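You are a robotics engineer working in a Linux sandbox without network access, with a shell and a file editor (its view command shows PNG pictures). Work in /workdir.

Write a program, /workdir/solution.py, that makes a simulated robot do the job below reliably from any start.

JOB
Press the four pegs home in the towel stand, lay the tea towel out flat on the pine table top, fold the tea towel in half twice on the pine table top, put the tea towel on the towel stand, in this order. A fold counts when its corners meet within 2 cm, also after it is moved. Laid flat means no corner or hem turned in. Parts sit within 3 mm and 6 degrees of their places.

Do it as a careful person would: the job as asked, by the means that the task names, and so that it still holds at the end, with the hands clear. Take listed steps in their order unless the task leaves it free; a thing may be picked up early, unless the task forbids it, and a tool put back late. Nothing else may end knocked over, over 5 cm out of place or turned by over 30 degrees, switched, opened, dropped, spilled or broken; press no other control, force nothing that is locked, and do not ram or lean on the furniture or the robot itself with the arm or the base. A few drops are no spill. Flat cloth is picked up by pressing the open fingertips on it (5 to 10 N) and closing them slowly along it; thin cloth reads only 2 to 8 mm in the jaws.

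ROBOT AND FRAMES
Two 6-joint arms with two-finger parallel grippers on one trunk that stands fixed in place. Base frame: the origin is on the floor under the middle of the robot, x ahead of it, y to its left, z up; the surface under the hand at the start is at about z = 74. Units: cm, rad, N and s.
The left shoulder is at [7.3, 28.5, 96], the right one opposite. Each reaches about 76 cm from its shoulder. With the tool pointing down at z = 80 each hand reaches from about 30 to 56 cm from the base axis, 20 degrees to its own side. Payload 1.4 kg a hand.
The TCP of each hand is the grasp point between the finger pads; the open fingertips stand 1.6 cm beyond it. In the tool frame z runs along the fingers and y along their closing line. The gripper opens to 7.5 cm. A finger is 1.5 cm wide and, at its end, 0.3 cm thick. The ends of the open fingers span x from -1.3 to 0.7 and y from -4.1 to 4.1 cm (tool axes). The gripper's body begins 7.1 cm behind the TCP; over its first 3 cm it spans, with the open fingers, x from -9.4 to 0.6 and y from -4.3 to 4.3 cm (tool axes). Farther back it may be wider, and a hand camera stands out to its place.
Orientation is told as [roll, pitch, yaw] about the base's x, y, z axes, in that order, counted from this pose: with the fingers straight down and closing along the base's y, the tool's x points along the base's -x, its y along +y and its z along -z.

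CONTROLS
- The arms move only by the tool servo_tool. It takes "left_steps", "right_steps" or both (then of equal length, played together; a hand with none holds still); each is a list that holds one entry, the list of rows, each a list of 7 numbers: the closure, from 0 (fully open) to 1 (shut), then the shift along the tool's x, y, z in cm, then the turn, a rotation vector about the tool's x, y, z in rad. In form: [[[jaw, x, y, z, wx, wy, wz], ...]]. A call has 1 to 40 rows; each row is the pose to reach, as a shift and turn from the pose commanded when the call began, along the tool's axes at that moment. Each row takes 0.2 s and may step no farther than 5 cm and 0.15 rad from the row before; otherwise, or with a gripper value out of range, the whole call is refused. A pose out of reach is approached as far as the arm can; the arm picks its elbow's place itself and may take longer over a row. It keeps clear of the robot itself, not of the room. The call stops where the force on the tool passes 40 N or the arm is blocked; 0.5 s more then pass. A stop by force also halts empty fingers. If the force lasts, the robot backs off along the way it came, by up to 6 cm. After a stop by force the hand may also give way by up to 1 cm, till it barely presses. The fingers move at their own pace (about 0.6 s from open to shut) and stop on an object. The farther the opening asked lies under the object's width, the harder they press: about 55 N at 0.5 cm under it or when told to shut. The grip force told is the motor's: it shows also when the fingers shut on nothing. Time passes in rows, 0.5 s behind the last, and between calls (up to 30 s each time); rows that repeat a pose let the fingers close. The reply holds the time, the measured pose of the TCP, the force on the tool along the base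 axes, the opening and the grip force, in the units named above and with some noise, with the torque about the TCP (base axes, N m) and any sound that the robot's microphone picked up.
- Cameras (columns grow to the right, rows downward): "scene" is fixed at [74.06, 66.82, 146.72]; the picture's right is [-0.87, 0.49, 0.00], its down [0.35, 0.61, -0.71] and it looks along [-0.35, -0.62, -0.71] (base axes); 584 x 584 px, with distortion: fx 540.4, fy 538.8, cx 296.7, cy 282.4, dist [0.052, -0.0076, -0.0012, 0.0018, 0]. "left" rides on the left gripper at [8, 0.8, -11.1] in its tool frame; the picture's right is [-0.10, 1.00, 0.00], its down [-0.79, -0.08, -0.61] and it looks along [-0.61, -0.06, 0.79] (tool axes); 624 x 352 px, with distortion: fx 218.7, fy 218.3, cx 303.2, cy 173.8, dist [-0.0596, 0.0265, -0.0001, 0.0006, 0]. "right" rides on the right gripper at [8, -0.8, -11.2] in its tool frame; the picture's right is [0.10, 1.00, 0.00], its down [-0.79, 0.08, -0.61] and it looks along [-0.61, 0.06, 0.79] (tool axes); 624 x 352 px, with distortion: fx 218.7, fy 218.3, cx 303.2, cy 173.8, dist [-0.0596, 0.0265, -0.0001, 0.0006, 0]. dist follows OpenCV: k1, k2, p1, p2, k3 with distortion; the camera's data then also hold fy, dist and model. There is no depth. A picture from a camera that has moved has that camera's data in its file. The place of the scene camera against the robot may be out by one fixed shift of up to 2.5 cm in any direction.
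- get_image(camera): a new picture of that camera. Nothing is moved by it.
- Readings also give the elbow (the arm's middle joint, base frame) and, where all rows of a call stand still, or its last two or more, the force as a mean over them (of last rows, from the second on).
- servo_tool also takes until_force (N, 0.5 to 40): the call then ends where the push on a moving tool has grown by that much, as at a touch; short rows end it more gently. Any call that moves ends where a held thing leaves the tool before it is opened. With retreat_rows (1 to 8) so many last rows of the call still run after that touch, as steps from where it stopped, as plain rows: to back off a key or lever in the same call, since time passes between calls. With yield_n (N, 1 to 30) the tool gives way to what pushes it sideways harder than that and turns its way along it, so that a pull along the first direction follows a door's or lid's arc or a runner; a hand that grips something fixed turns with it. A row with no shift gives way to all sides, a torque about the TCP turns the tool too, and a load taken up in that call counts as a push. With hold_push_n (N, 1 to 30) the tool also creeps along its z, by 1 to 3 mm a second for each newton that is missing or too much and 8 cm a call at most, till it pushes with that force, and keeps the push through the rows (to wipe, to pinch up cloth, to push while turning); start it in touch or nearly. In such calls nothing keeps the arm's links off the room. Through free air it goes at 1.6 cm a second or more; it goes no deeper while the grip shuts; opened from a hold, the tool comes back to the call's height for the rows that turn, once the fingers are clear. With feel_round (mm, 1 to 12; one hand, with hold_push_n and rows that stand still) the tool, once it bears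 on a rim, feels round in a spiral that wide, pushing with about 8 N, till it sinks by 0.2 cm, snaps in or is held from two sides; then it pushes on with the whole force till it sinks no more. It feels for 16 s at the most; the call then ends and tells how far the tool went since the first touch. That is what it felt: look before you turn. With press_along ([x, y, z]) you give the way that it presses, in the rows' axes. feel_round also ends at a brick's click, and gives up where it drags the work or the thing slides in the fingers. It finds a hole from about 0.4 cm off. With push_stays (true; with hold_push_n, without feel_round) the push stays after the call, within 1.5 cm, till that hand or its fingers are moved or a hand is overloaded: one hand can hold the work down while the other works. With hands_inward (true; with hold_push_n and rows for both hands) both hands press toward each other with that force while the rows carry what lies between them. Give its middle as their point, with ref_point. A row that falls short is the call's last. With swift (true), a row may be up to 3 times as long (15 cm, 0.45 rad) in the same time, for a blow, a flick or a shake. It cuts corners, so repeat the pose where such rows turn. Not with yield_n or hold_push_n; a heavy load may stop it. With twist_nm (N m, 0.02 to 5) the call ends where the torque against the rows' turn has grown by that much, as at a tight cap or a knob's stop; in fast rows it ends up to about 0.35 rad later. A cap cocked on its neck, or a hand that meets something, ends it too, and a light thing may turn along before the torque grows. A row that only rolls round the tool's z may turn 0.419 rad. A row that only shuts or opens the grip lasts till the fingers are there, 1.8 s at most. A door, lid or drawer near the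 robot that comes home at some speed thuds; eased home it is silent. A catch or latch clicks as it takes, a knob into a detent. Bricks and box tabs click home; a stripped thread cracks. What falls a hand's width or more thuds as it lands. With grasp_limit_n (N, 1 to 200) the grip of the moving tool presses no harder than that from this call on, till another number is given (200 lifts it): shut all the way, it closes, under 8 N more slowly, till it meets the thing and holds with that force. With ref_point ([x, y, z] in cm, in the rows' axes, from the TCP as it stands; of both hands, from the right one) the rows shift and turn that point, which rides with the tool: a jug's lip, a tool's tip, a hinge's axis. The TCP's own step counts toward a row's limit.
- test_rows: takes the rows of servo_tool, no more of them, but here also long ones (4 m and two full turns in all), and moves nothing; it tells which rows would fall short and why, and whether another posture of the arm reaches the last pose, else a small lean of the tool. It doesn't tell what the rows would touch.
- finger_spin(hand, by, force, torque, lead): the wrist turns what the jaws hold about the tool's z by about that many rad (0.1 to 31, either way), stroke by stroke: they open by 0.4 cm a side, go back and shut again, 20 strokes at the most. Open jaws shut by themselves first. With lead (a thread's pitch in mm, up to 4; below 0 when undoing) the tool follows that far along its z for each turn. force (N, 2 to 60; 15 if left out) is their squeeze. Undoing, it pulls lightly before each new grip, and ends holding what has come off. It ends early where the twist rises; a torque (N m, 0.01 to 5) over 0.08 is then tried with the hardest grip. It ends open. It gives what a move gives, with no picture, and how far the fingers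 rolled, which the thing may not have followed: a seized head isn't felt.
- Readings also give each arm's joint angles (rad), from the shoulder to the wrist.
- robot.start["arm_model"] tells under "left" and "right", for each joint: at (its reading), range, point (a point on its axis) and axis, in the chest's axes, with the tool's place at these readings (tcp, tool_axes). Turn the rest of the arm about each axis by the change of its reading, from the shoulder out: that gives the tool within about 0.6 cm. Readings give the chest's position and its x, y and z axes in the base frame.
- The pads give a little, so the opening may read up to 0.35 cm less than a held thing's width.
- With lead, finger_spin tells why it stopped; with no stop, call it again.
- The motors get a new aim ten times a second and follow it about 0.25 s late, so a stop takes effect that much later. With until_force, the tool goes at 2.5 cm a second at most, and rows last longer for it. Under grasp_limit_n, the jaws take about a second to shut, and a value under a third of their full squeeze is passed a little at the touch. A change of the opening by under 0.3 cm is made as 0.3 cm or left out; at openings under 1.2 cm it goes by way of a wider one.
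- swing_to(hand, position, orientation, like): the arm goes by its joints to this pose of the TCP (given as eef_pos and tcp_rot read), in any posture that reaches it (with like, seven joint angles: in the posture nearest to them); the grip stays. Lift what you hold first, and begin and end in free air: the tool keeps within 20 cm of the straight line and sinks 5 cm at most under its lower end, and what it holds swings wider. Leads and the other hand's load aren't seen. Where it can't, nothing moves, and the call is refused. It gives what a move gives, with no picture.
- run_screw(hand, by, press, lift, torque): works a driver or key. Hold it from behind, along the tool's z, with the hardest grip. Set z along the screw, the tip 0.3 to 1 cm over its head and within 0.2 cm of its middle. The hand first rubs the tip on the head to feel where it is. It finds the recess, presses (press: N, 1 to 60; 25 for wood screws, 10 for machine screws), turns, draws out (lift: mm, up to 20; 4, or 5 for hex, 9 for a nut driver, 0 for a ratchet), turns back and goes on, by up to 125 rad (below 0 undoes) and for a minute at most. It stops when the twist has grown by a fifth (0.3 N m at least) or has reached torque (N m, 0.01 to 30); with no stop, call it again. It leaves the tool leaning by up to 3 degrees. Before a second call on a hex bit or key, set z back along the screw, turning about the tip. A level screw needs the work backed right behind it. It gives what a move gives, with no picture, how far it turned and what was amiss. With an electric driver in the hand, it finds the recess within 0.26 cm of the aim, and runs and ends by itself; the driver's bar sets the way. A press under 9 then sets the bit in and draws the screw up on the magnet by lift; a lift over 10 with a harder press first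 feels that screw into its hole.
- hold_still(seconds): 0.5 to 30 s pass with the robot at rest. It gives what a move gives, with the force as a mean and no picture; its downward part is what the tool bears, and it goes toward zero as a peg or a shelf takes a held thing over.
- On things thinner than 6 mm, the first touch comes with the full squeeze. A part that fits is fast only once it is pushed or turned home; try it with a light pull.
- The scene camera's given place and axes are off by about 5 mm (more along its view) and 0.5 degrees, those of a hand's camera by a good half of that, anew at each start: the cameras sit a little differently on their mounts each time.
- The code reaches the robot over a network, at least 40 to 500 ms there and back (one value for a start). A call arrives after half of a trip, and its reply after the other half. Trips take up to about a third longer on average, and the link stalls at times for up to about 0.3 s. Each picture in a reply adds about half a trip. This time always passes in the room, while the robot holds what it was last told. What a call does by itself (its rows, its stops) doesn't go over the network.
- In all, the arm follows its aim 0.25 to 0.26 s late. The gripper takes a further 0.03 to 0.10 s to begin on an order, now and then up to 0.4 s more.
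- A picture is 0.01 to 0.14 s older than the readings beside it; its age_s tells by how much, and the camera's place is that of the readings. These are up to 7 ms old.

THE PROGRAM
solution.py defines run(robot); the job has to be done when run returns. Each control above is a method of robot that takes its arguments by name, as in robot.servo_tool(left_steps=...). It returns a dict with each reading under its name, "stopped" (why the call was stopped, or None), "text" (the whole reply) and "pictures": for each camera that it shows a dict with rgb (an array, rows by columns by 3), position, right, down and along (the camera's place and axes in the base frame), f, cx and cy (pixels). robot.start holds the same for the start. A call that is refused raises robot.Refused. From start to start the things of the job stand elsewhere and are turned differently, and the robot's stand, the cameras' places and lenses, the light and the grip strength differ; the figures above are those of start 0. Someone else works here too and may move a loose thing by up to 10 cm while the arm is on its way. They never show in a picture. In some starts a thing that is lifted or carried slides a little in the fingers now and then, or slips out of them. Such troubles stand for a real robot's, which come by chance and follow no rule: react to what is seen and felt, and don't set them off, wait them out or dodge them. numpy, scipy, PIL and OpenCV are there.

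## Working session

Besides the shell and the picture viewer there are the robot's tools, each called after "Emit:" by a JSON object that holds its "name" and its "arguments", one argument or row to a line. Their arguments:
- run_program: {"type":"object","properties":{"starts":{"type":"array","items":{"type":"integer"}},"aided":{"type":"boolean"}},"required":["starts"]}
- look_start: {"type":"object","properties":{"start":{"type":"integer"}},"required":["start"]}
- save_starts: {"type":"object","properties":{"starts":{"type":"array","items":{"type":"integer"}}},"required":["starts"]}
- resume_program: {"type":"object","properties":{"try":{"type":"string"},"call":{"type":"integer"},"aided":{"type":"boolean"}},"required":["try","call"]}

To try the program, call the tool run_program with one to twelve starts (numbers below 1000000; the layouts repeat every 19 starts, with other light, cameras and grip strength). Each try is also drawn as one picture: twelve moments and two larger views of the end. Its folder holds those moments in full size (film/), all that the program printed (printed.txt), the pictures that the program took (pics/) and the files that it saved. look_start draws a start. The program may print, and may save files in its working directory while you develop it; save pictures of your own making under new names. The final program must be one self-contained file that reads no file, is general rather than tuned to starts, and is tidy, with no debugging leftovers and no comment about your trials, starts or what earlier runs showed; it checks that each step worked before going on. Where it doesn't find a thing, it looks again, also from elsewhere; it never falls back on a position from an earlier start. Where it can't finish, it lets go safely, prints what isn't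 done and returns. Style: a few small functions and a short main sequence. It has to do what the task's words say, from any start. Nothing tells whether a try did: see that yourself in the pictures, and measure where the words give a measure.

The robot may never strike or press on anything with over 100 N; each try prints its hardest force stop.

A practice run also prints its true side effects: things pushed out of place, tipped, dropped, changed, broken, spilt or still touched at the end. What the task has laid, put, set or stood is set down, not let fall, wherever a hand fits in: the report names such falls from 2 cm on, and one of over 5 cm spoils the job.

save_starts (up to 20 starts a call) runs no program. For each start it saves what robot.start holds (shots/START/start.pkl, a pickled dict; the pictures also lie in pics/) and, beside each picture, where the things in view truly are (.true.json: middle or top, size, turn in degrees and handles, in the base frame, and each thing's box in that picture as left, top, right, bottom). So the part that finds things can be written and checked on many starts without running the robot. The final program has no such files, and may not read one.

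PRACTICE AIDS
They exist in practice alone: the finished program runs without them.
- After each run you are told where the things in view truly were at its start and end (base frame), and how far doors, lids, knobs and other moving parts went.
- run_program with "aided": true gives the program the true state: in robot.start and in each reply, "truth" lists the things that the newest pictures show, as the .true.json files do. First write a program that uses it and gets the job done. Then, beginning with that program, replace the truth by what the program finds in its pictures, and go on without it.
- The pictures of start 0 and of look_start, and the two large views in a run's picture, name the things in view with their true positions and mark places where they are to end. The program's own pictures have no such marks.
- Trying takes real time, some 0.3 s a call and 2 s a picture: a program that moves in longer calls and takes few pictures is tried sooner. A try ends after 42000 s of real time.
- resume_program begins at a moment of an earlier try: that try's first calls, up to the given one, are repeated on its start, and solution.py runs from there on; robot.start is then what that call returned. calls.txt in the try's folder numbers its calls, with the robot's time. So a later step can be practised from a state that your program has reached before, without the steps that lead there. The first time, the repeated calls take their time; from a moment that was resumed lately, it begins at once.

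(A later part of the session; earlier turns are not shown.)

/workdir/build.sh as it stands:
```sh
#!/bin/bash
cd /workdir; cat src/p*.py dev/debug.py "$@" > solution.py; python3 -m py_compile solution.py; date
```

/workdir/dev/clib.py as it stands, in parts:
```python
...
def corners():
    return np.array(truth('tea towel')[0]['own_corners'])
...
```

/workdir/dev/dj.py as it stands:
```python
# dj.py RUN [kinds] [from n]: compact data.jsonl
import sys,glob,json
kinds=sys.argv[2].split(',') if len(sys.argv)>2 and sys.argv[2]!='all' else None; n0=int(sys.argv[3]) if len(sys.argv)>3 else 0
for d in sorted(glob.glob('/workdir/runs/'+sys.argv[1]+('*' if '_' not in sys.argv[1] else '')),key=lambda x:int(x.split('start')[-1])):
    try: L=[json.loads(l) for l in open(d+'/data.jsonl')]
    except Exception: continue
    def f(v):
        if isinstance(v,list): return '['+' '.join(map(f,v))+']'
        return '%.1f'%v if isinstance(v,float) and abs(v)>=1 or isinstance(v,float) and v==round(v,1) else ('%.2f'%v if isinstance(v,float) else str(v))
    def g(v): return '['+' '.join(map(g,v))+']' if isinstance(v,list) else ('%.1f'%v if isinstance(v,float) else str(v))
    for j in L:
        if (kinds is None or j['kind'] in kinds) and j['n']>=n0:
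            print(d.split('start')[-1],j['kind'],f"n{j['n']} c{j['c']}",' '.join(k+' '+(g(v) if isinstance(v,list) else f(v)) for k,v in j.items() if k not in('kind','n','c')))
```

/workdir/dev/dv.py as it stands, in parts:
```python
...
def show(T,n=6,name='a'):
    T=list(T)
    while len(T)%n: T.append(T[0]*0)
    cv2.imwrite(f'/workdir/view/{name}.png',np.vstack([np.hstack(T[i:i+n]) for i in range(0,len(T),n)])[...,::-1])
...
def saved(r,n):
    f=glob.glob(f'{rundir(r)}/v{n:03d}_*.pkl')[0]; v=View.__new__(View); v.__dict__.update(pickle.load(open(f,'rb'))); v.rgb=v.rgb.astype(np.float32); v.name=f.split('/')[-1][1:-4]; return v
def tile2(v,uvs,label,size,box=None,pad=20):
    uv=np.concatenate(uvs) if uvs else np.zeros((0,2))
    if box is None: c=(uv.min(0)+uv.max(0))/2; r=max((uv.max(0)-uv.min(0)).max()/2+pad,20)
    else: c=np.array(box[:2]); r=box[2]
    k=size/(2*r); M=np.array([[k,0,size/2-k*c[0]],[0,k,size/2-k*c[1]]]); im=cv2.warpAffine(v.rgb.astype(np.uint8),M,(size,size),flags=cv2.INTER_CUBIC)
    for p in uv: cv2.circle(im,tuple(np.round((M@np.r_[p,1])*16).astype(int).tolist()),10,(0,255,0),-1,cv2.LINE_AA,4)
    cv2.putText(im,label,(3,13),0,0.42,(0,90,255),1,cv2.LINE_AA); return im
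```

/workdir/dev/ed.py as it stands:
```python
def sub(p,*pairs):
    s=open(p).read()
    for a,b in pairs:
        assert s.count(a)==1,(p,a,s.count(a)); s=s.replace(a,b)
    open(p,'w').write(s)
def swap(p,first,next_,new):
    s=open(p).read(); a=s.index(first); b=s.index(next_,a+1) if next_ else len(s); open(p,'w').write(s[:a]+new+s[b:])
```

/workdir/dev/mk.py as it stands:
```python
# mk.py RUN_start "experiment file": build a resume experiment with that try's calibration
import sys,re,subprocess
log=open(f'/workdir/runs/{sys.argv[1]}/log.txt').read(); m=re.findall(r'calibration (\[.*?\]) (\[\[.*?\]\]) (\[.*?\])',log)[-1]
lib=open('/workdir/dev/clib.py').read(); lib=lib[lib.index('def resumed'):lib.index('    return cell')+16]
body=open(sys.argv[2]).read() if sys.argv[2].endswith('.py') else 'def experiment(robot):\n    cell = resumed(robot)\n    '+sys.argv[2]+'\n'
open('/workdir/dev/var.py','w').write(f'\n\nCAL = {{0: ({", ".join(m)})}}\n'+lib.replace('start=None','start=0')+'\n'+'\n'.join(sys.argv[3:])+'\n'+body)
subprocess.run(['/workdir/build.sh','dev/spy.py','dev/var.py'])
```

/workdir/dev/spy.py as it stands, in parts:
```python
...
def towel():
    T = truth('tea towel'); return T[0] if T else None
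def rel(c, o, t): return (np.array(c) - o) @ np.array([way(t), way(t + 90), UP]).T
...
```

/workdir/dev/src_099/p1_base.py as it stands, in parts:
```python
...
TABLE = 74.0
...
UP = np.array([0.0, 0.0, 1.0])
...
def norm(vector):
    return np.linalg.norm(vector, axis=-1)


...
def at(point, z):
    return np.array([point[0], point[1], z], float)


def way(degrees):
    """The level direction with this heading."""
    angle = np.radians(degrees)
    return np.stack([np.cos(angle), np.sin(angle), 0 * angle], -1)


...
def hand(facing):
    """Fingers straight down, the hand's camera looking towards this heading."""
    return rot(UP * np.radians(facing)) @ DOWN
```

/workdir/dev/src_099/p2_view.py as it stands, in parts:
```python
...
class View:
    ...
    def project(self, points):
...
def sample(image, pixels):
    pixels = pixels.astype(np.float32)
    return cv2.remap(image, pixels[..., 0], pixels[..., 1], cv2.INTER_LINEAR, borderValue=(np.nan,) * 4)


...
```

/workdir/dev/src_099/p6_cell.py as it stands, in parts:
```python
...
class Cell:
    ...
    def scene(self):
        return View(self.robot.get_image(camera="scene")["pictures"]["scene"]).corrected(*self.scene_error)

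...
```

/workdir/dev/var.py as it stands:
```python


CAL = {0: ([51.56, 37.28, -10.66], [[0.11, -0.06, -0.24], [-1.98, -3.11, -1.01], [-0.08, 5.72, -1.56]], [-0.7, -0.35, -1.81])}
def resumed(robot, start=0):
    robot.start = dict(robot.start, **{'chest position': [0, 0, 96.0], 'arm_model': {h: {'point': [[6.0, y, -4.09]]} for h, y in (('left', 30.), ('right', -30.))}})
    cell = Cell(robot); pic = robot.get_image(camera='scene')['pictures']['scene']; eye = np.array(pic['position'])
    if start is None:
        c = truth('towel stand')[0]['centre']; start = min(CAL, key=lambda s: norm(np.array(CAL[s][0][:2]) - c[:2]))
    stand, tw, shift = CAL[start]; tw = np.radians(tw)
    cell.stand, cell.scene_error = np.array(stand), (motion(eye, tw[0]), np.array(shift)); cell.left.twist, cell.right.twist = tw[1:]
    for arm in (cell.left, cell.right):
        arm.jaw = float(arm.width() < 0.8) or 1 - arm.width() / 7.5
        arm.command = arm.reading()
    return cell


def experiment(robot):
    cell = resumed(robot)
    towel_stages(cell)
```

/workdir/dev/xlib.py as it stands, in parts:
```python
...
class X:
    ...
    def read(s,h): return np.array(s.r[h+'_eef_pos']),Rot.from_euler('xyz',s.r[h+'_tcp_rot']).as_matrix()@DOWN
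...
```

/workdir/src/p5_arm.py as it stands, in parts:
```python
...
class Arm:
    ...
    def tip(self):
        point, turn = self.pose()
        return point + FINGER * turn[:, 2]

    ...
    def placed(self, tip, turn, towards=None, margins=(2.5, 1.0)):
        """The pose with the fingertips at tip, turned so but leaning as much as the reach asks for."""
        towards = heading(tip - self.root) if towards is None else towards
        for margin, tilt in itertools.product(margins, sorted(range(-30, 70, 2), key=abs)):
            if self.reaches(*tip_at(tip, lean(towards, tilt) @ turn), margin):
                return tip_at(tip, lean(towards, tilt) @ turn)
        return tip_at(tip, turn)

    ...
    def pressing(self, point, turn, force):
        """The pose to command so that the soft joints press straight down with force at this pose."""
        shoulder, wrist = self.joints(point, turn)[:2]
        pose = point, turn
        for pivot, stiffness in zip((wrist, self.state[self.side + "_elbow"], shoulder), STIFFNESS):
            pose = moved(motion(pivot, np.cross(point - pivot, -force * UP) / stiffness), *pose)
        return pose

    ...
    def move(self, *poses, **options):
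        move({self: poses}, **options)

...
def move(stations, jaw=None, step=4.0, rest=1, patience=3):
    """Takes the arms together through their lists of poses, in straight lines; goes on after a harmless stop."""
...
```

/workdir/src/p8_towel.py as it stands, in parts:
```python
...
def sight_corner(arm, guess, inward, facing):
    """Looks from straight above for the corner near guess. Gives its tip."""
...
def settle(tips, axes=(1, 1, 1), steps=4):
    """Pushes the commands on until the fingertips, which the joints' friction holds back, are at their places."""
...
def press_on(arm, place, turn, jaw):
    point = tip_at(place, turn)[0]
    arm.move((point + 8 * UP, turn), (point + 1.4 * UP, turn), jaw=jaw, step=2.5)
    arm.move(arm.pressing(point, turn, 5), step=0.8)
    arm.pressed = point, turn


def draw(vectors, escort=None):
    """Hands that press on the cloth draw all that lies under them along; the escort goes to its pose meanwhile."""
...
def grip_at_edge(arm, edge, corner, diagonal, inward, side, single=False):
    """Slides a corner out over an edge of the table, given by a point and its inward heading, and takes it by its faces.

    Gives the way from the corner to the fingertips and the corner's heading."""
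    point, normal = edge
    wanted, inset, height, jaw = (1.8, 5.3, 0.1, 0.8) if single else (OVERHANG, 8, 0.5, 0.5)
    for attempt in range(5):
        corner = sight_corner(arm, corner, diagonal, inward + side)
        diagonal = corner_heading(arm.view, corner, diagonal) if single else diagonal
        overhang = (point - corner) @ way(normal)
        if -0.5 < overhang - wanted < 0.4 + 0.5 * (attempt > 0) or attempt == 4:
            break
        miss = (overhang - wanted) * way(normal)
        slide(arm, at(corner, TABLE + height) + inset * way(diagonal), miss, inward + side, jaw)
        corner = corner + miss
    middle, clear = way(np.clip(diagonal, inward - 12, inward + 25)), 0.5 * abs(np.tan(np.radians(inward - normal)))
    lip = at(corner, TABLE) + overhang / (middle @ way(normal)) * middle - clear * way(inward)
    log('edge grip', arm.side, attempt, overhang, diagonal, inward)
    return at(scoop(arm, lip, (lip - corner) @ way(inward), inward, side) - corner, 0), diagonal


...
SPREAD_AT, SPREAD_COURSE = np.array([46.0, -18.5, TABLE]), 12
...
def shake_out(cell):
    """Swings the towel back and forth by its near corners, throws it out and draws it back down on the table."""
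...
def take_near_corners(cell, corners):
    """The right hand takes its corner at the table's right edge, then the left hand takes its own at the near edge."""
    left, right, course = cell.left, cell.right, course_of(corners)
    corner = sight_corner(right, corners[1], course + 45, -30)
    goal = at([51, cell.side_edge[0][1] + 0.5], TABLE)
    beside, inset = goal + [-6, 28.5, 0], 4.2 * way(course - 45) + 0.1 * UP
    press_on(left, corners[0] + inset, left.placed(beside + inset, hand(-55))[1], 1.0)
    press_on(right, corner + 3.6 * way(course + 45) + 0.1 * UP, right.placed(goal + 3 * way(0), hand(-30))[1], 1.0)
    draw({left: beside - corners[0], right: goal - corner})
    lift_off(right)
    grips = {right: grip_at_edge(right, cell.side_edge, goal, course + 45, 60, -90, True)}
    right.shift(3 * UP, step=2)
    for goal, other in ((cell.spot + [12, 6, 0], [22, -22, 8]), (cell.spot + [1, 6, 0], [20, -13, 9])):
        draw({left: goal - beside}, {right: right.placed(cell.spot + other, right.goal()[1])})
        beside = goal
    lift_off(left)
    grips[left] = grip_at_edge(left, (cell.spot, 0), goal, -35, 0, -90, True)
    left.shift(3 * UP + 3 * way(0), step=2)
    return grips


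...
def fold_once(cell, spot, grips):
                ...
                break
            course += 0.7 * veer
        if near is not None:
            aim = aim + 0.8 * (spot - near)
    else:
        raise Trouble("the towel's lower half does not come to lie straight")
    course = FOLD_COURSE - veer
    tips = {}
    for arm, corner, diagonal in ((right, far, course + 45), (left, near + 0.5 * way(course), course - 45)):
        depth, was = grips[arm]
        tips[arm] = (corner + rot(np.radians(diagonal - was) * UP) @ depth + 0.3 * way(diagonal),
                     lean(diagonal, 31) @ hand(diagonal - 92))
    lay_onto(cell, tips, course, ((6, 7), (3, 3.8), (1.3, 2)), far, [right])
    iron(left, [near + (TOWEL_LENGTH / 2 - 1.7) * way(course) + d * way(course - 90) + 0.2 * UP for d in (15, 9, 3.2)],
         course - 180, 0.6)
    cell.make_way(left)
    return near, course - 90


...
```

```bash
cd /workdir; cat dev/sc.py dev/stack.py | head -30; python3 dev/dj.py 103_start75 flat | cut -c1-200;  python3 dev/dj.py 103_start81 flat | cut -c1-200; grep calibration runs/103_start{73,74,75,79,81}/log.txt | cut -c1-200; python3 dev/stack.py "sc 103_start75:90,103_start75:109,103_start81:91,103_start81:115 300 32 66,-14,74"
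```

```text
# sc.py RUN:n,RUN:n size half [x,y,z]: scene crops about a place
exec(open('/workdir/dev/dv.py').read())
size=int(sys.argv[2]); half=float(sys.argv[3]); o=np.array(list(map(float,sys.argv[4].split(',')))) if len(sys.argv)>4 else np.array([48,-3,76.]); T=[]
for x in sys.argv[1].split(','):
    r,n=x.split(':'); v=saved(r,int(n)); p=v.project(o); k=half/norm(o-v.eye)*v.focal[0]
    uv=[v.project(np.array(t['own_corners'])) for t in v.truth or [] if t['name']=='tea towel']
    T.append(tile2(v,uv,r[-2:]+':'+v.name[:5],size,(p[0],p[1],k)))
show(T,min(len(T),1200//size))
import cv2,numpy as np,sys,subprocess,shlex
ims=[]
for a in sys.argv[1:]:
    a=shlex.split(a); s='sh'
    if a[0] in ('top','near','zoom','cv','sc'): s=a.pop(0)
    if subprocess.run(['python3',f'/workdir/dev/{s}.py']+a,stderr=subprocess.DEVNULL).returncode==0: ims.append(cv2.imread('/workdir/view/a.png'))
ims=ims or [np.zeros((20,20,3),np.uint8)]
W=max(i.shape[1] for i in ims); cv2.imwrite('/workdir/view/a.png',np.vstack([np.pad(i,((0,0),(0,W-i.shape[1]),(0,0))) for i in ims]))
75 flat n91 c357 ok False seen [33.7 33.0 33.8 39.4] area 0.91 open 0.95 top 2.1 sides [33.9 33.4 34.0 39.8] z [0.1 0.1 0.1 0.1]
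75 flat n112 c450 ok False seen [33.5 33.2 33.8 39.6] area 0.91 open 0.94 top 2.0 sides [33.6 33.5 34.0 40.0] z [0.1 0.1 0.1 0.1]
75 flat n133 c548 ok False seen [33.2 33.6 33.4 39.2] area 0.91 open 0.95 top 1.9 sides [33.5 33.8 33.8 39.5] z [0.1 0.1 0.1 0.1]
81 flat n92 c359 ok False seen [33.7 40.0 33.5 37.9] area 0.94 open 1.0 top 1.5 sides [33.5 40.0 34.1 38.1] z [0.4 0.1 0.1 0.1]
81 flat n117 c472 ok False seen [33.8 39.9 33.4 37.9] area 0.95 open 1.0 top 1.5 sides [33.7 39.9 33.9 38.2] z [0.3 0.1 0.1 0.1]
81 flat n139 c572 ok False seen [33.8 39.8 33.9 37.7] area 0.95 open 0.99 top 1.5 sides [33.5 39.9 34.1 38.1] z [0.3 0.3 0.1 0.1]
runs/103_start73/log.txt:  32.9 c18 p6 calibration [49.82, 39.16, 8.98] [[-0.03, -0.03, -0.44], [1.05, -0.76, -1.75], [0.19, -1.55, -2.88]] [-0.17, 0.21, -1.16] 4.36 [4, 4, 4, 4, 3] [49.5, 39.2, 74.8]
runs/103_start74/log.txt:  27.6 c18 p6 calibration [49.26, 34.58, 16.24] [[0.04, -0.17, -0.13], [-1.06, 2.48, -0.3], [0.14, 3.69, -1.88]] [0.57, 0.42, -1.12] 5.0 [4, 3, 2, 4, 4] [49.2, 34.2, 74.8]
runs/103_start75/log.txt:  27.6 c18 p6 calibration [51.27, 36.22, 22.44] [[0.06, -0.03, -0.17], [0.85, 0.3, 1.25], [0.68, -0.42, -6.85]] [-0.13, 0.23, -0.71] 4.41 [4, 3, 4, 3, 3] [51.1, 36.0, 74.8]
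runs/103_start79/log.txt:  28.6 c18 p6 calibration [51.82, 34.06, 24.49] [[-0.01, 0.02, -0.08], [0.6, -1.77, -5.04], [1.3, 1.97, -5.21]] [-0.05, -0.21, -0.99] 6.82 [4, 3, 3, 4, 3] [51.1, 34.1, 74.8]
runs/103_start81/log.txt:  26.6 c18 p6 calibration [49.61, 33.94, 20.87] [[-0.73, 0.09, 0.43], [-0.24, 4.28, -1.82], [0.13, 2.99, 1.32]] [-0.75, -0.9, -1.62] 8.76 [4, 3, 2, 4, 3] [49.5, 34.2, 74.8]
```

View /workdir/view/a.png

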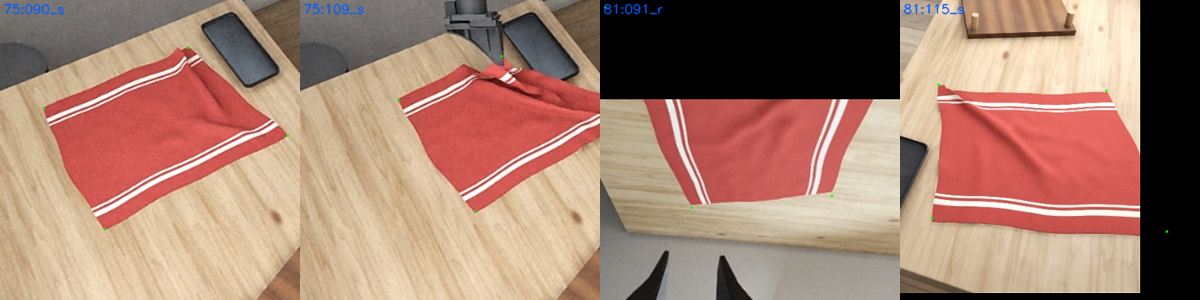

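```bash
cd /workdir; cat dev/dv.py | head -30; cat > /tmp/t.py <<'E'
exec(open('/workdir/dev/dv.py').read())
import json
for r in sorted(glob.glob('/workdir/runs/103_*'))+sorted(glob.glob('/workdir/runs/099_*')):
    for l in open(r+'/data.jsonl'):
        d=json.loads(l)
        if d['kind']=='flat':
            v=saved(r.split('/')[-1],d['n']); T=[t for t in v.truth if t['name']=='tea towel'][0]
            q=(np.array(T['own_corners'])-[46,-18.5,74])@np.array([way(12),way(102)]).T
            print(r[-11:],d['ok'],q.round(1).tolist(),d['sides'],d['top'])
E
python3 /tmp/t.py
```

```text
import sys,glob,pickle,time
for f in sorted(glob.glob('/workdir/src/p*.py')): exec(compile(open(f).read(),f,'exec'))
np.set_printoptions(precision=2,suppress=True,linewidth=200)
def tile(view,outs,label='',size=200,pad=25):
    uv=np.concatenate([view.project(o) for o in outs]); c=(uv.min(0)+uv.max(0))/2; r=max((uv.max(0)-uv.min(0)).max()/2+pad,20); k=size/(2*r)
    M=np.array([[k,0,size/2-k*c[0]],[0,k,size/2-k*c[1]]]); im=cv2.warpAffine(view.rgb.astype(np.uint8),M,(size,size),flags=cv2.INTER_CUBIC)
    for p in uv: cv2.circle(im,tuple(np.round((M@np.r_[p,1])*16).astype(int).tolist()),12,(0,255,0),-1,cv2.LINE_AA,4)
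    cv2.putText(im,label,(3,13),0,0.42,(0,90,255),1,cv2.LINE_AA); return im
def show(T,n=6,name='a'):
    T=list(T)
    while len(T)%n: T.append(T[0]*0)
    cv2.imwrite(f'/workdir/view/{name}.png',np.vstack([np.hstack(T[i:i+n]) for i in range(0,len(T),n)])[...,::-1])
import json
def shot(s):
    d=pickle.load(open(f'/workdir/shots/{s}/start.pkl','rb')); t=json.load(open(f'/workdir/shots/{s}/pics/000_scene.true.json'))['things']; return d,t
LAST={}
def note(v,o,m,x): LAST.update(v=v,o=o,m=m,x=x)
def rundir(r): return sorted(glob.glob('/workdir/runs/'+r+'*'))[-1] if '_' not in r else '/workdir/runs/'+r
def saved(r,n):
    f=glob.glob(f'{rundir(r)}/v{n:03d}_*.pkl')[0]; v=View.__new__(View); v.__dict__.update(pickle.load(open(f,'rb'))); v.rgb=v.rgb.astype(np.float32); v.name=f.split('/')[-1][1:-4]; return v
def tile2(v,uvs,label,size,box=None,pad=20):
    uv=np.concatenate(uvs) if uvs else np.zeros((0,2))
    if box is None: c=(uv.min(0)+uv.max(0))/2; r=max((uv.max(0)-uv.min(0)).max()/2+pad,20)
    else: c=np.array(box[:2]); r=box[2]
    k=size/(2*r); M=np.array([[k,0,size/2-k*c[0]],[0,k,size/2-k*c[1]]]); im=cv2.warpAffine(v.rgb.astype(np.uint8),M,(size,size),flags=cv2.INTER_CUBIC)
    for p in uv: cv2.circle(im,tuple(np.round((M@np.r_[p,1])*16).astype(int).tolist()),10,(0,255,0),-1,cv2.LINE_AA,4)
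    cv2.putText(im,label,(3,13),0,0.42,(0,90,255),1,cv2.LINE_AA); return im
103_start73 True [[-2.4, 16.9], [-1.5, -16.8], [38.5, -16.3], [37.0, 17.7]] [33.74, 40.0, 33.98, 39.44] 0.8
103_start74 True [[-2.7, 16.5], [-1.8, -17.0], [38.2, -16.6], [36.7, 17.3]] [33.54, 39.96, 33.98, 39.44] 0.9
103_start75 False [[-2.1, 16.7], [-2.4, -17.2], [30.3, -24.0], [37.0, 9.3]] [33.87, 33.4, 34.0, 39.81] 2.1
103_start75 False [[-2.4, 16.2], [-2.5, -17.4], [30.3, -24.2], [37.0, 9.1]] [33.62, 33.5, 34.0, 40.02] 2.0
103_start75 False [[-1.8, 16.9], [-2.4, -16.7], [30.6, -24.1], [36.9, 9.1]] [33.52, 33.8, 33.81, 39.5] 1.9
103_start79 True [[-2.2, 17.3], [-1.5, -16.2], [38.4, -16.2], [37.2, 17.9]] [33.59, 39.87, 34.1, 39.47] 0.9
103_start81 False [[-3.1, 16.4], [-0.1, -16.9], [39.7, -13.4], [34.9, 20.3]] [33.47, 39.95, 34.07, 38.14] 1.5
103_start81 False [[-3.6, 16.4], [-1.6, -17.2], [38.2, -14.9], [34.6, 18.8]] [33.7, 39.93, 33.9, 38.21] 1.5
103_start81 False [[-3.7, 16.5], [-1.0, -16.9], [38.7, -14.0], [34.3, 19.8]] [33.5, 39.88, 34.06, 38.15] 1.5
099_start59 True [[-1.8, 16.6], [-0.4, -16.9], [39.5, -16.0], [37.8, 17.9]] [33.54, 39.97, 33.96, 39.56] 0.7
099_start60 True [[-1.5, 16.2], [-0.5, -17.2], [39.1, -17.5], [38.2, 16.3]] [33.36, 39.61, 33.84, 39.7] 1.0
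099_start61 True [[-1.9, 17.3], [-1.3, -16.0], [38.6, -16.4], [37.9, 17.4]] [33.28, 39.89, 33.79, 39.89] 0.8
099_start62 False [[-1.4, 16.8], [-0.7, -16.4], [39.2, -16.5], [36.0, 14.3]] [33.18, 39.95, 31.02, 37.49] 1.9
099_start62 False [[-1.9, 16.5], [-1.2, -16.8], [38.5, -17.2], [36.1, 15.3]] [33.28, 39.7, 32.67, 38.07] 2.3
099_start62 False [[-1.7, 16.6], [-1.1, -16.1], [38.1, -17.8], [36.9, 15.0]] [32.75, 39.24, 32.86, 38.68] 2.2
099_start63 True [[0.2, 15.2], [0.2, -17.1], [38.9, -20.3], [39.9, 13.6]] [32.33, 38.81, 33.95, 39.77] 1.2
099_start64 True [[-1.2, 17.3], [-1.2, -16.2], [38.7, -16.8], [38.3, 16.9]] [33.54, 39.85, 33.72, 39.48] 0.6
099_start65 True [[-1.6, 16.8], [-0.7, -16.5], [39.3, -16.3], [37.8, 17.6]] [33.35, 39.92, 33.98, 39.44] 0.8
099_start66 True [[-1.7, 16.8], [-1.0, -16.7], [38.9, -16.6], [38.0, 17.2]] [33.5, 39.89, 33.74, 39.74] 0.5
099_start67 True [[-1.0, 16.9], [-0.5, -16.9], [39.4, -16.7], [38.5, 17.3]] [33.74, 39.92, 33.93, 39.55] 0.6
099_start68 True [[-1.9, 17.5], [-1.2, -16.3], [38.7, -15.9], [37.8, 17.7]] [33.79, 39.96, 33.64, 39.72] 0.7
099_start69 True [[-0.9, 17.3], [-1.0, -16.1], [38.9, -16.9], [38.6, 17.0]] [33.42, 39.93, 33.92, 39.52] 0.8
099_start70 True [[-2.3, 16.9], [-0.7, -16.6], [39.1, -15.7], [37.3, 18.0]] [33.52, 39.78, 33.77, 39.63] 0.7
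```

```bash
cd /workdir; ls runs/103_start75 | sed -n '1,400p' | grep -E "v0(7[5-9]|8|9[0-9])|v1[01]" | tr '\n' ' '; python3 dev/stack.py "sc 103_start75:78,103_start75:83,103_start75:88,103_start75:90 300 28 52,-18,76" "sc 103_start74:75,103_start74:80,103_start74:85,103_start74:87 300 28 52,-18,76"
```

```text
v075_scene.pkl v076_scene.pkl v077_right.pkl v078_scene.pkl v079_right.pkl v080_scene.pkl v081_scene.pkl v082_scene.pkl v083_scene.pkl v084_left.pkl v085_scene.pkl v086_scene.pkl v087_left.pkl v088_scene.pkl v089_left.pkl v090_scene.pkl v091_scene.pkl v092_right.pkl v093_scene.pkl v094_scene.pkl v095_right.pkl v096_scene.pkl v097_scene.pkl v098_right.pkl v099_scene.pkl v100_right.pkl v101_scene.pkl v102_scene.pkl v103_scene.pkl v104_scene.pkl v105_left.pkl v106_scene.pkl v107_scene.pkl v108_left.pkl v109_scene.pkl v110_left.pkl v111_scene.pkl v112_scene.pkl v113_right.pkl v114_scene.pkl v115_scene.pkl v116_right.pkl v117_scene.pkl v118_scene.pkl v119_right.pkl 
```

View /workdir/view/a.png

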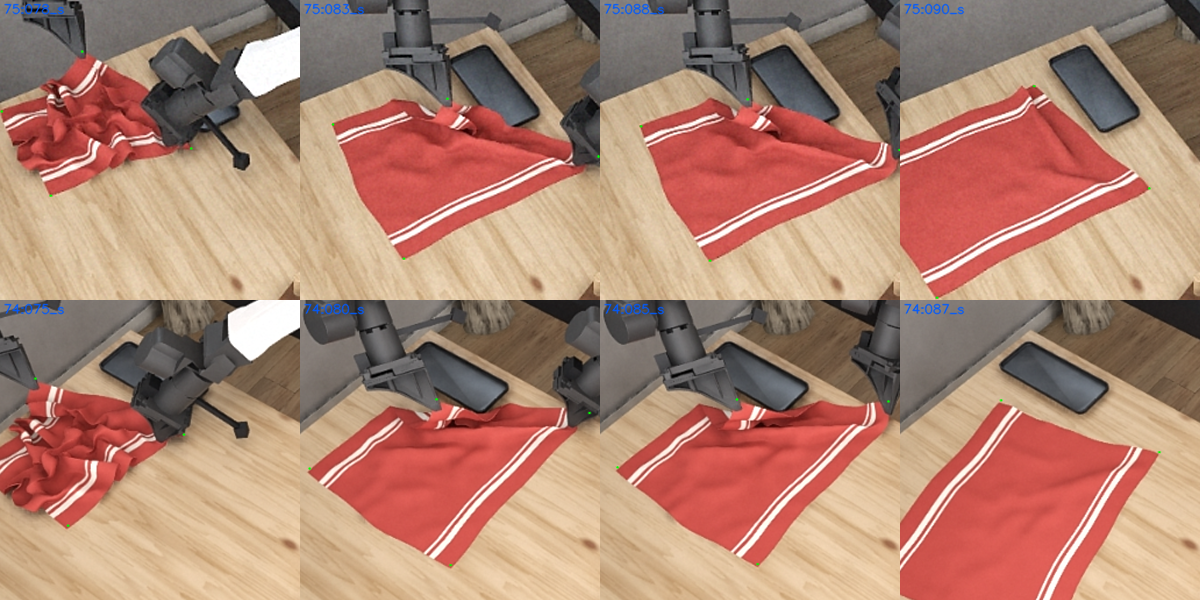

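```bash
cd /workdir; sed -n 344,358p runs/103_start75/calls.txt | cut -c1-150; cat > dev/h1.py <<'E'
def experiment(robot):
    cell = resumed(robot)
    left, right, course = cell.left, cell.right, SPREAD_COURSE
    _tog, _play = together, play
    def shot(tag):
        cell.scene(); T = towel(); c = np.array(T['own_corners']); log(tag, rel(c, SPREAD_AT, course), rel(np.array([left.tip(), right.tip()]), SPREAD_AT, course))
    def tog(*st, **k):
        for s in st: _tog(s, **k); shot('st')
    def pl(paths, *a, **k):
        r = _play(paths, *a, **k)
        if k.get('swift'): shot('flung')
        return r
    globals()['together'] = tog; globals()['play'] = pl
    shake_out(cell)
    shot('end')
E
python3 dev/mk.py 103_start75 dev/h1.py
```

```text
344 448.3 s servo_tool
345 449.4 s servo_tool
346 449.5 s get_image
347 450.7 s hold_still
348 450.9 s get_image
349 452.4 s servo_tool
350 458.5 s servo_tool
351 461.2 s servo_tool
352 464.8 s servo_tool
353 466.1 s servo_tool
354 467.9 s servo_tool
355 471.8 s servo_tool
356 472.0 s get_image
357 472.2 s get_image
358 474.8 s servo_tool
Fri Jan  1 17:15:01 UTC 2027
```

Emit:
{"name": "resume_program", "arguments": {
  "try": "103_start75",
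  "call": 349,
  "aided": true
}}

```text
start 75: the program ran to its end; ended at 478 s after 22 calls; force stops 0; side effects: none; picture: runs/104_start75/film.png
truly, at the start (base frame, cm): towel stand middle [51.1, 36.0, 74.8], turned -68.0 degrees; pine peg middle [37.5, -20.9, 77.4], turned -89.0 degrees; pine peg middle [37.6, -26.1, 77.4], turned -89.0 degrees; pine peg middle [37.7, -31.3, 77.4], turned -89.0 degrees; pine peg middle [37.8, -36.5, 77.4], turned -89.0 degrees; tea towel middle [58.4, -30.1, 75.2], its own corners [[44.1, -16.2, 74.1], [46.0, -40.5, 74.1], [71.2, -42.8, 74.1], [70.9, -19.5, 74.1]], 48% lying open; pine table top top [69.5, 40.0, 74.0], turned -90.0 degrees; towel stand top [51.1, 36.0, 75.7], turned -68.0 degrees; peg tray middle [37.7, -28.7, 74.6], turned -89.0 degrees
truly, at the end (base frame, cm): towel stand middle [51.0, 35.9, 74.8], turned -68.0 degrees; pine peg middle [67.0, 29.3, 77.5], turned -20.0 degrees; pine peg middle [57.6, 51.9, 77.5], turned 8.0 degrees; pine peg middle [35.1, 42.6, 77.5], turned 19.0 degrees; pine peg middle [44.4, 20.0, 77.5], turned -6.0 degrees; tea towel middle [62.0, -19.0, 74.2], its own corners [[40.7, -2.8, 74.1], [47.6, -35.9, 74.1], [81.0, -35.7, 74.1], [80.6, -1.6, 74.1]], 95% lying open; pine table top top [69.5, 40.0, 74.0], turned -90.0 degrees; towel stand top [51.0, 35.9, 75.7], turned -68.0 degrees; peg tray middle [37.7, -28.7, 74.6], turned -89.0 degrees
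real s 79
```

```bash
cd /workdir; r=$(ls runs | tail -1); cat runs/$r/log.txt | cut -c1-220; python3 dev/stack.py "sc $r:2,$r:3,$r:4,$r:5 300 34 58,-18,92" "sc $r:6,$r:7,$r:8,$r:9 300 28 58,-18,78"
```

```text
 456.3 c3 p1 st [[2.59, 16.01, 21.4], [2.62, -15.07, 21.8], [20.11, -22.27, 0.1], [22.09, 11.56, 0.1]] [[3.15, 14.86, 20.23], [3.21, -14.86, 20.32]]
 460.2 c5 p2 st [[-1.56, 15.77, 43.9], [-1.5, -15.22, 44.7], [0.59, -25.58, 15.3], [0.55, 6.94, 6.6]] [[-0.01, 14.91, 43.51], [0.18, -14.92, 43.87]]
 463.7 c7 p3 st [[14.55, 16.03, 44.8], [14.41, -15.43, 45.0], [15.53, -25.08, 16.1], [16.86, 7.66, 8.1]] [[16.22, 15.18, 44.82], [16.21, -14.93, 44.66]]
 466.7 c9 p4 flung [[17.39, 15.93, 16.2], [17.35, -15.55, 16.4], [36.74, -23.86, 0.1], [42.09, 9.46, 0.1]] [[18.72, 14.91, 15.57], [18.75, -15.32, 15.7]]
 468.3 c11 p5 st [[13.41, 15.96, 16.5], [12.92, -15.22, 16.3], [36.64, -23.84, 0.1], [42.09, 9.46, 0.1]] [[14.39, 14.84, 15.69], [14.07, -14.9, 15.23]]
 470.8 c13 p6 st [[6.85, 16.33, 14.0], [6.57, -16.22, 13.8], [32.48, -24.18, 0.1], [39.68, 8.74, 0.1]] [[7.23, 15.38, 12.62], [7.12, -15.46, 12.58]]
 472.5 c15 p7 st [[2.76, 15.87, 8.3], [2.2, -16.11, 7.4], [31.46, -24.17, 0.1], [38.61, 8.97, 0.1]] [[2.95, 15.09, 6.82], [2.54, -15.49, 6.06]]
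 474.0 c17 p8 st [[0.46, 15.65, 3.9], [0.22, -16.3, 3.5], [30.66, -24.1, 0.1], [37.36, 9.34, 0.1]] [[0.48, 14.91, 2.4], [0.44, -15.69, 2.01]]
 475.5 c19 p9 st [[-1.36, 15.73, 2.3], [-1.08, -16.64, 2.6], [30.66, -24.1, 0.1], [37.36, 9.34, 0.1]] [[0.33, 15.22, 2.23], [0.41, -15.74, 2.04]]
 477.6 c21 p10 st [[-1.92, 16.46, 0.1], [-2.05, -17.35, 0.1], [30.66, -24.1, 0.1], [37.36, 9.34, 0.1]] [[0.15, 15.58, 9.28], [0.28, -15.61, 9.43]]
 477.6 c22 p11 end [[-1.92, 16.46, 0.1], [-2.05, -17.35, 0.1], [30.66, -24.1, 0.1], [37.36, 9.34, 0.1]] [[0.15, 15.58, 9.28], [0.28, -15.61, 9.43]]
```

View /workdir/view/a.png

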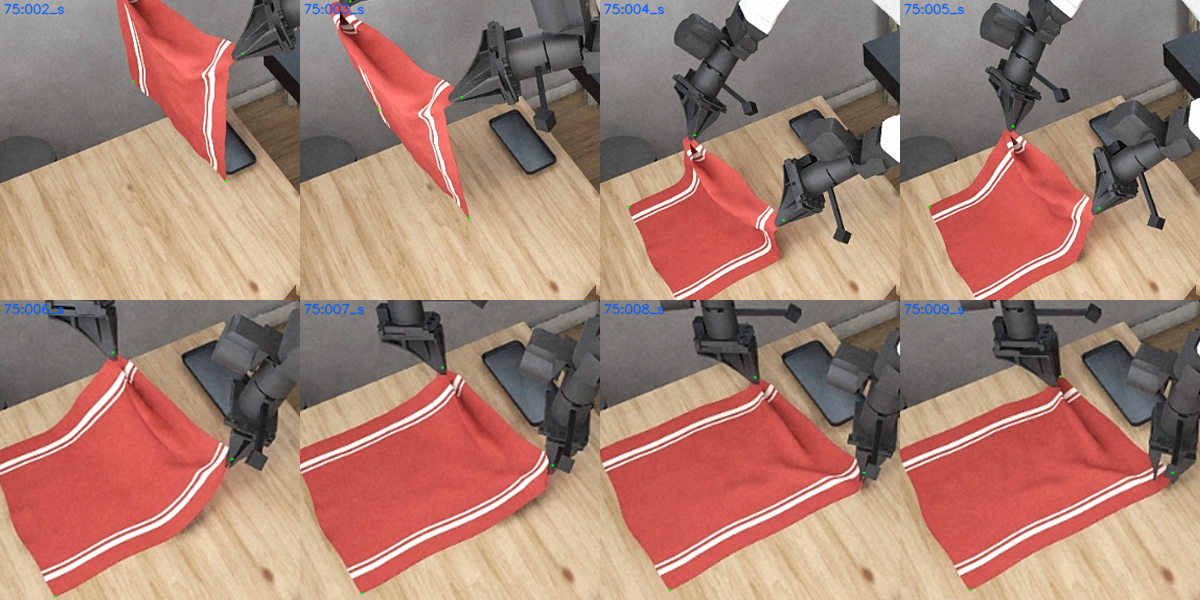

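```bash
cd /workdir; cat > dev/zc.py <<'E'
# zc.py RUN:n,... size half k : crop about true corner k
exec(open('/workdir/dev/dv.py').read())
size=int(sys.argv[2]); half=float(sys.argv[3]); T=[]
for x in sys.argv[1].split(','):
    r,n=x.split(':'); r=r or last; last=r; v=saved(r,int(n)); t=[t for t in v.truth or [] if t['name']=='tea towel']
    if t: o=np.array(t[0]['own_corners'][int(sys.argv[4])])
    p=v.project(o); k=half/norm(o-v.eye)*v.focal[0]
    T.append(tile2(v,[p[None]],r[-2:]+':'+v.name[:5],size,(p[0],p[1],k)))
show(T,min(len(T),1200//size))
E
sed -i "s/'cv','sc')/'cv','sc','zc')/" dev/stack.py; python3 dev/stack.py "zc 103_start75:74,:77,:79,:81,:83,:92 200 11 1" "zc 103_start81:83,:84,:87,:89,:90,:96 200 11 0"; ls runs/103_start81 | grep -E "v0(8|9)" | tr '\n' ' '
```

```text
v080_scene.pkl v081_scene.pkl v082_scene.pkl v083_scene.pkl v084_left.pkl v085_scene.pkl v086_scene.pkl v087_left.pkl v088_scene.pkl v089_left.pkl v090_scene.pkl v091_right.pkl v092_scene.pkl v093_right.pkl v094_scene.pkl v095_scene.pkl v096_right.pkl v097_scene.pkl v098_scene.pkl v099_right.pkl 
```

View /workdir/view/a.png

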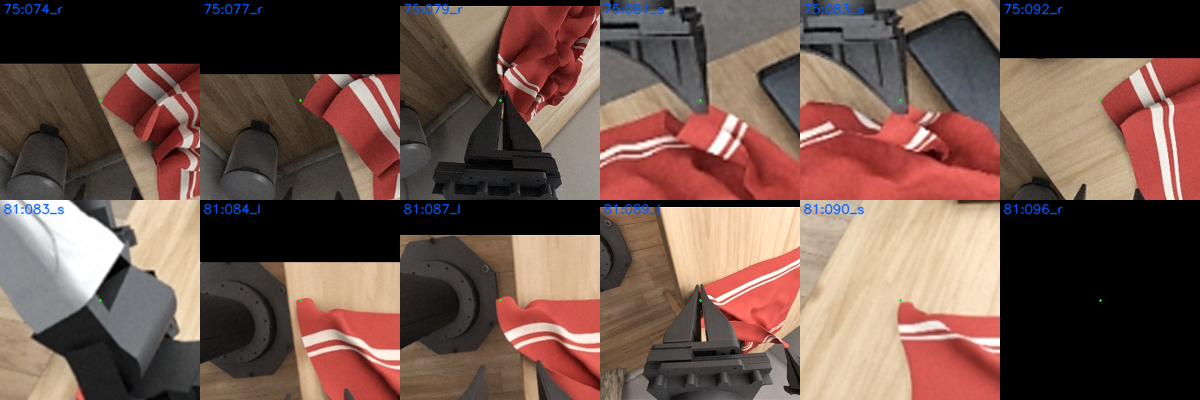

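```bash
cd /workdir; cat dev/cv.py | head -20; ls runs/103_start75 | grep -E "v0(6[89]|7[0-4])" | tr '\n' ' ';  ls runs/099_start68 | grep -E "v0(6[6-9]|7[0-6])" | tr '\n' ' '; python3 dev/dj.py 099_start68 corner | head -3;  python3 dev/dj.py 103_start75 corner | head -3
```

```text
# cv.py RUN ns size [radius]: corner looks, rectified about the corner (x up, y left); green truth, blue found
exec(open('/workdir/dev/dv.py').read())
size=int(sys.argv[3]); rad=float(sys.argv[4]) if len(sys.argv)>4 else 7; T=[]
items=[(r,int(n)) for r in sys.argv[1].split(',') for n in sys.argv[2].split(',')] if sys.argv[2]!='-' else [(x.split(':')[0],int(x.split(':')[1])) for x in sys.argv[1].split(',')]
for r,n in items:
    v=saved(r,n); J=[json.loads(l) for l in open(rundir(r)+'/data.jsonl')]; j=[x for x in J if x['n']==n and x['kind']=='corner']
    c=np.array([t for t in v.truth if t['name']=='tea towel'][0]['own_corners'])
    if j and j[0]['found']: o=np.array(j[0]['found']+[74.])
    else: o=at(c[norm(c-v.pose[0]).argmin()],74)
    s=np.linspace(rad,-rad,size); G=o+np.stack([s[:,None]+0*s,s[None]+0*s[:,None],0*s[None]*s[:,None]],-1)
    im=np.nan_to_num(sample(v.rgb,v.project(G))).astype(np.uint8); hid=np.nan_to_num(sample(v.hidden.astype(np.float32),v.project(G)))>0.5; im[hid]=im[hid]//2
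    px=lambda p:tuple(int(x) for x in ((rad-(p-o)[1::-1])/2/rad*size*16))
    for k in range(4): cv2.circle(im,px(v.slide(c[k],74)),30,(0,255,0),-1,cv2.LINE_AA,4); cv2.putText(im,'ABCD'[k],tuple(x//16+3 for x in px(v.slide(c[k],74))),0,0.35,(0,200,0))
    if j and j[0]['found']: cv2.circle(im,px(o),30,(0,60,255),-1,cv2.LINE_AA,4)
    cv2.putText(im,r[-4:]+':'+v.name[:5],(3,13),0,0.42,(0,90,255),1,cv2.LINE_AA); T.append(im)
show(T,min(len(T),1200//size))
v068_right.pkl v069_scene.pkl v070_scene.pkl v071_right.pkl v072_scene.pkl v073_scene.pkl v074_right.pkl v066_scene.pkl v067_scene.pkl v068_right.pkl v069_right.pkl v070_scene.pkl v071_right.pkl v072_left.pkl v073_left.pkl v074_left.pkl v075_left.pkl v076_scene.pkl 68 corner n68 c250 which B inward 39 found [46.2 -40.4] true [[-0.2 0.0 0.1]]
68 corner n73 c269 which A inward -51 found [40.4 -2.4] true [[-0.5 0.3 0.1]]
68 corner n74 c272 which A inward -51 found [40.4 -2.4] true [[-0.5 0.3 0.1]]
75 corner n71 c263 which B inward 39 found [46.2 -40.4] true [[-0.2 0.0 0.1]]
75 corner n74 c277 which B inward 39 found [52.2 -44.3] true [[-0.4 -0.4 0.1]]
75 corner n77 c287 which B inward 63 found [52.1 -46.7] true [[-0.3 0.1 -0.1]]
```

```bash
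cd /workdir; cat > /tmp/t.py <<'E'
exec(open('/workdir/dev/dv.py').read())
T=[]
for r,n,o,rad in (('103_start75',71,(50,-37),9),('103_start74',68,(50,-37),9),('103_start75',70,(48,-20),9),('103_start74',67,(48,-20),9)):
    v=saved(r,n); size=300; o=at(o,74.3); s=np.linspace(rad,-rad,size); G=o+np.stack([s[:,None]+0*s,s[None]+0*s[:,None],0*s[None]*s[:,None]],-1)
    im=np.nan_to_num(sample(v.rgb,v.project(G))).astype(np.uint8); px=lambda p:tuple(int(x) for x in ((rad-(p-o)[1::-1])/2/rad*size))
    c=np.array([t for t in v.truth if t['name']=='tea towel'][0]['own_corners'])
    for k in range(2):
        for R in (2,4,6): cv2.circle(im,px(c[k]),int(R/2/rad*size),(0,255,0),1)
    cv2.putText(im,v.name,(3,13),0,0.42,(0,90,255),1,cv2.LINE_AA); T.append(im)
show(T,4)
E
python3 /tmp/t.py
```

```text
(no output)
```

View /workdir/view/a.png

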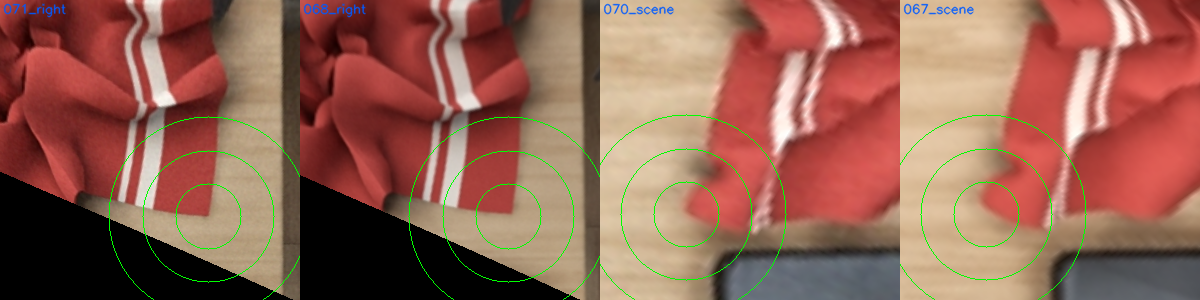

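```bash
cd /workdir; cat > /tmp/e.py <<'E'
exec(open('dev/ed.py').read())
P='src/p8_towel.py'
sub(P,("""    arm.move((point + 8 * UP, turn), (point + 1.4 * UP, turn), jaw=jaw, step=2.5)
    arm.move(arm.pressing(point, turn, 5), step=0.8)
    arm.pressed = point, turn
""","""    arm.move((point + 8 * UP, turn), (point + 1.4 * UP, turn), jaw=jaw, step=2.5)
    settle({arm: place}, (1, 1, 0))
    arm.move(arm.pressing(at(arm.goal()[0], point[2]), turn, 5), step=0.8)
    arm.pressed = point, turn
"""),
("(1.8, 5.3, 0.1, 0.8) if single","(1.8, 3.8, 0.1, 1.0) if single"),
("""    corner = sight_corner(right, corners[1], course + 45, -30)
    goal = at([51, cell.side_edge[0][1] + 0.5], TABLE)
    beside, inset = goal + [-6, 28.5, 0], 4.2 * way(course - 45) + 0.1 * UP
    press_on(left, corners[0] + inset, left.placed(beside + inset, hand(-55))[1], 1.0)
    press_on(right, corner + 3.6 * way(course + 45) + 0.1 * UP, right.placed(goal + 3 * way(0), hand(-30))[1], 1.0)
    draw({left: beside - corners[0], right: goal - corner})
""","""    first, second = sight_corner(right, corners[0], course - 45, 45), sight_corner(right, corners[1], course + 45, -30)
    goal = at([48, cell.side_edge[0][1] + 0.5], TABLE)
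    beside, inset = goal + [-3, 28.5, 0], 2.7 * way(course - 45) + 0.1 * UP
    press_on(left, first + inset, left.placed(beside + inset, hand(-55))[1], 1.0)
    press_on(right, second + 3.2 * way(course + 45) + 0.1 * UP, right.placed(goal + 3 * way(0), hand(-30))[1], 1.0)
    draw({left: beside - first, right: goal - second})
"""),
("(left, near + 0.5 * way(course), course - 45)","(left, near + 1.1 * way(course), course - 45)"),
("@ depth + 0.3 * way(diagonal),","@ depth + 0.3 * way(diagonal) + 0.25 * way(course - 90),"))
E
python3 /tmp/e.py; grep -v "fit\|press\|width" runs/103_start82/log.txt | cut -c1-200 | sed -n 1,60p | grep -v "^ *File\|^    " | tail -32
```

```text
  28.5 c18 p6 shifts [0.1, 0.02, 0.09, -0.23, 0.07, 0.05, -0.03, -0.01, 0.16, 0.1, -0.06, 0.13]
  28.5 c18 p6 calibration [50.31, 33.97, -6.23] [[-0.19, -0.15, -0.02], [0.5, 2.48, 0.15], [0.68, 2.41, 0.88]] [0.74, -0.34, -0.73] 3.19 [4, 4, 3, 3, 3] [50.0, 33.9, 74.8]
  49.4 c34 p10 carried 1.64 [true [40.1, -4.1, 80.2] tilt 1 inhand [-0.2, -0.0, 1.3] tohole ]
  72.4 c52 p15 held [1.76, -0.1, 3.41] 32 [true [40.1, -3.9, 80.3] tilt 0 inhand [0.6, 0.4, 0.7] tohole ]
  86.2 c61 p18 peck [-0.52, -0.33, 0.0] foot [0.73, 0.29, -0.23] hole [0.21, -0.04, -0.23] land [-0.12, 0.04, -0.19] 1.67 [true [64.1, 45.0, 78.7] tilt 0 inhand [0.6, 0.1, 0.4] tohole [-0.45, -0.43]]
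  90.8 c64 p19 peck [0.15, 0.09, 0.0] foot [0.14, -0.06, -0.59] hole [0.3, 0.03, -0.59] land [-0.18, 0.04, -0.58] 1.67 [true [63.6, 44.6, 78.3] tilt 0 inhand [0.5, -0.0, 0.4] tohole [0.05, -0.03]]
  97.0 c67 p19   !! servo_tool snap None
 103.6 c72 p20 DONE [true [63.4, 44.6, 77.5] tilt 0 inhand [2.1, -0.2, 6.8] tohole [0.15, -0.13]]
 126.5 c89 p24 carried 1.67 [true [39.9, -4.2, 80.2] tilt 0 inhand [-0.1, -0.1, 1.2] tohole ]
 149.2 c107 p29 held [0.7, -0.01, 4.17] 10 [true [39.7, -4.0, 80.1] tilt 1 inhand [0.3, 0.3, 1.3] tohole ]
 162.5 c116 p32 peck [-0.52, -0.41, 0.0] foot [0.6, 0.43, -0.26] hole [0.08, 0.02, -0.26] land [-0.2, 0.05, -0.25] 1.64 [true [39.7, 47.8, 78.7] tilt 1 inhand [0.3, -0.1, 0.9] tohole [-0.47, -0.35]]
 167.1 c119 p33 peck [0.08, 0.13, 0.0] foot [0.04, -0.0, -0.54] hole [0.11, 0.12, -0.54] land [-0.23, -0.01, -0.54] 1.66 [true [39.2, 47.4, 78.4] tilt 1 inhand [0.3, -0.0, 1.0] tohole [0.03, 0.05]]
 172.1 c122 p33   !! servo_tool snap None
 177.6 c127 p34 DONE [true [39.2, 47.3, 77.5] tilt 0 inhand [1.2, -0.1, 7.4] tohole [0.03, 0.15]]
 199.1 c144 p38 carried 1.66 [true [39.9, -4.1, 80.1] tilt 0 inhand [-0.1, 0.0, 1.1] tohole ]
 222.1 c162 p43 held [1.69, -0.04, 4.08] 24 [true [42.8, -5.3, 74.9] tilt 90 inhand [1.4, 0.1, 6.4] tohole ]
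 222.1 c162 p43 RETRY the peg is not in the fingers
 258.7 c189 p49 carried 1.64 [true [39.8, -4.2, 80.2] tilt 0 inhand [-0.0, -0.0, 1.1] tohole ]
 282.3 c207 p54 held [1.54, 0.57, 3.74] 24 [true [43.2, -4.4, 74.9] tilt 90 inhand [0.5, -1.2, 6.8] tohole ]
 282.3 c207 p54 RETRY the peg is not in the fingers
 308.2 c227 p59 RETRY no peg is to be seen
 333.1 c247 p64 RETRY no peg is to be seen
 357.9 c267 p69 RETRY no peg is to be seen
 363.6 c271 p69 Traceback (most recent call last):
<run_path>.Trouble: no peg is to be seen
```

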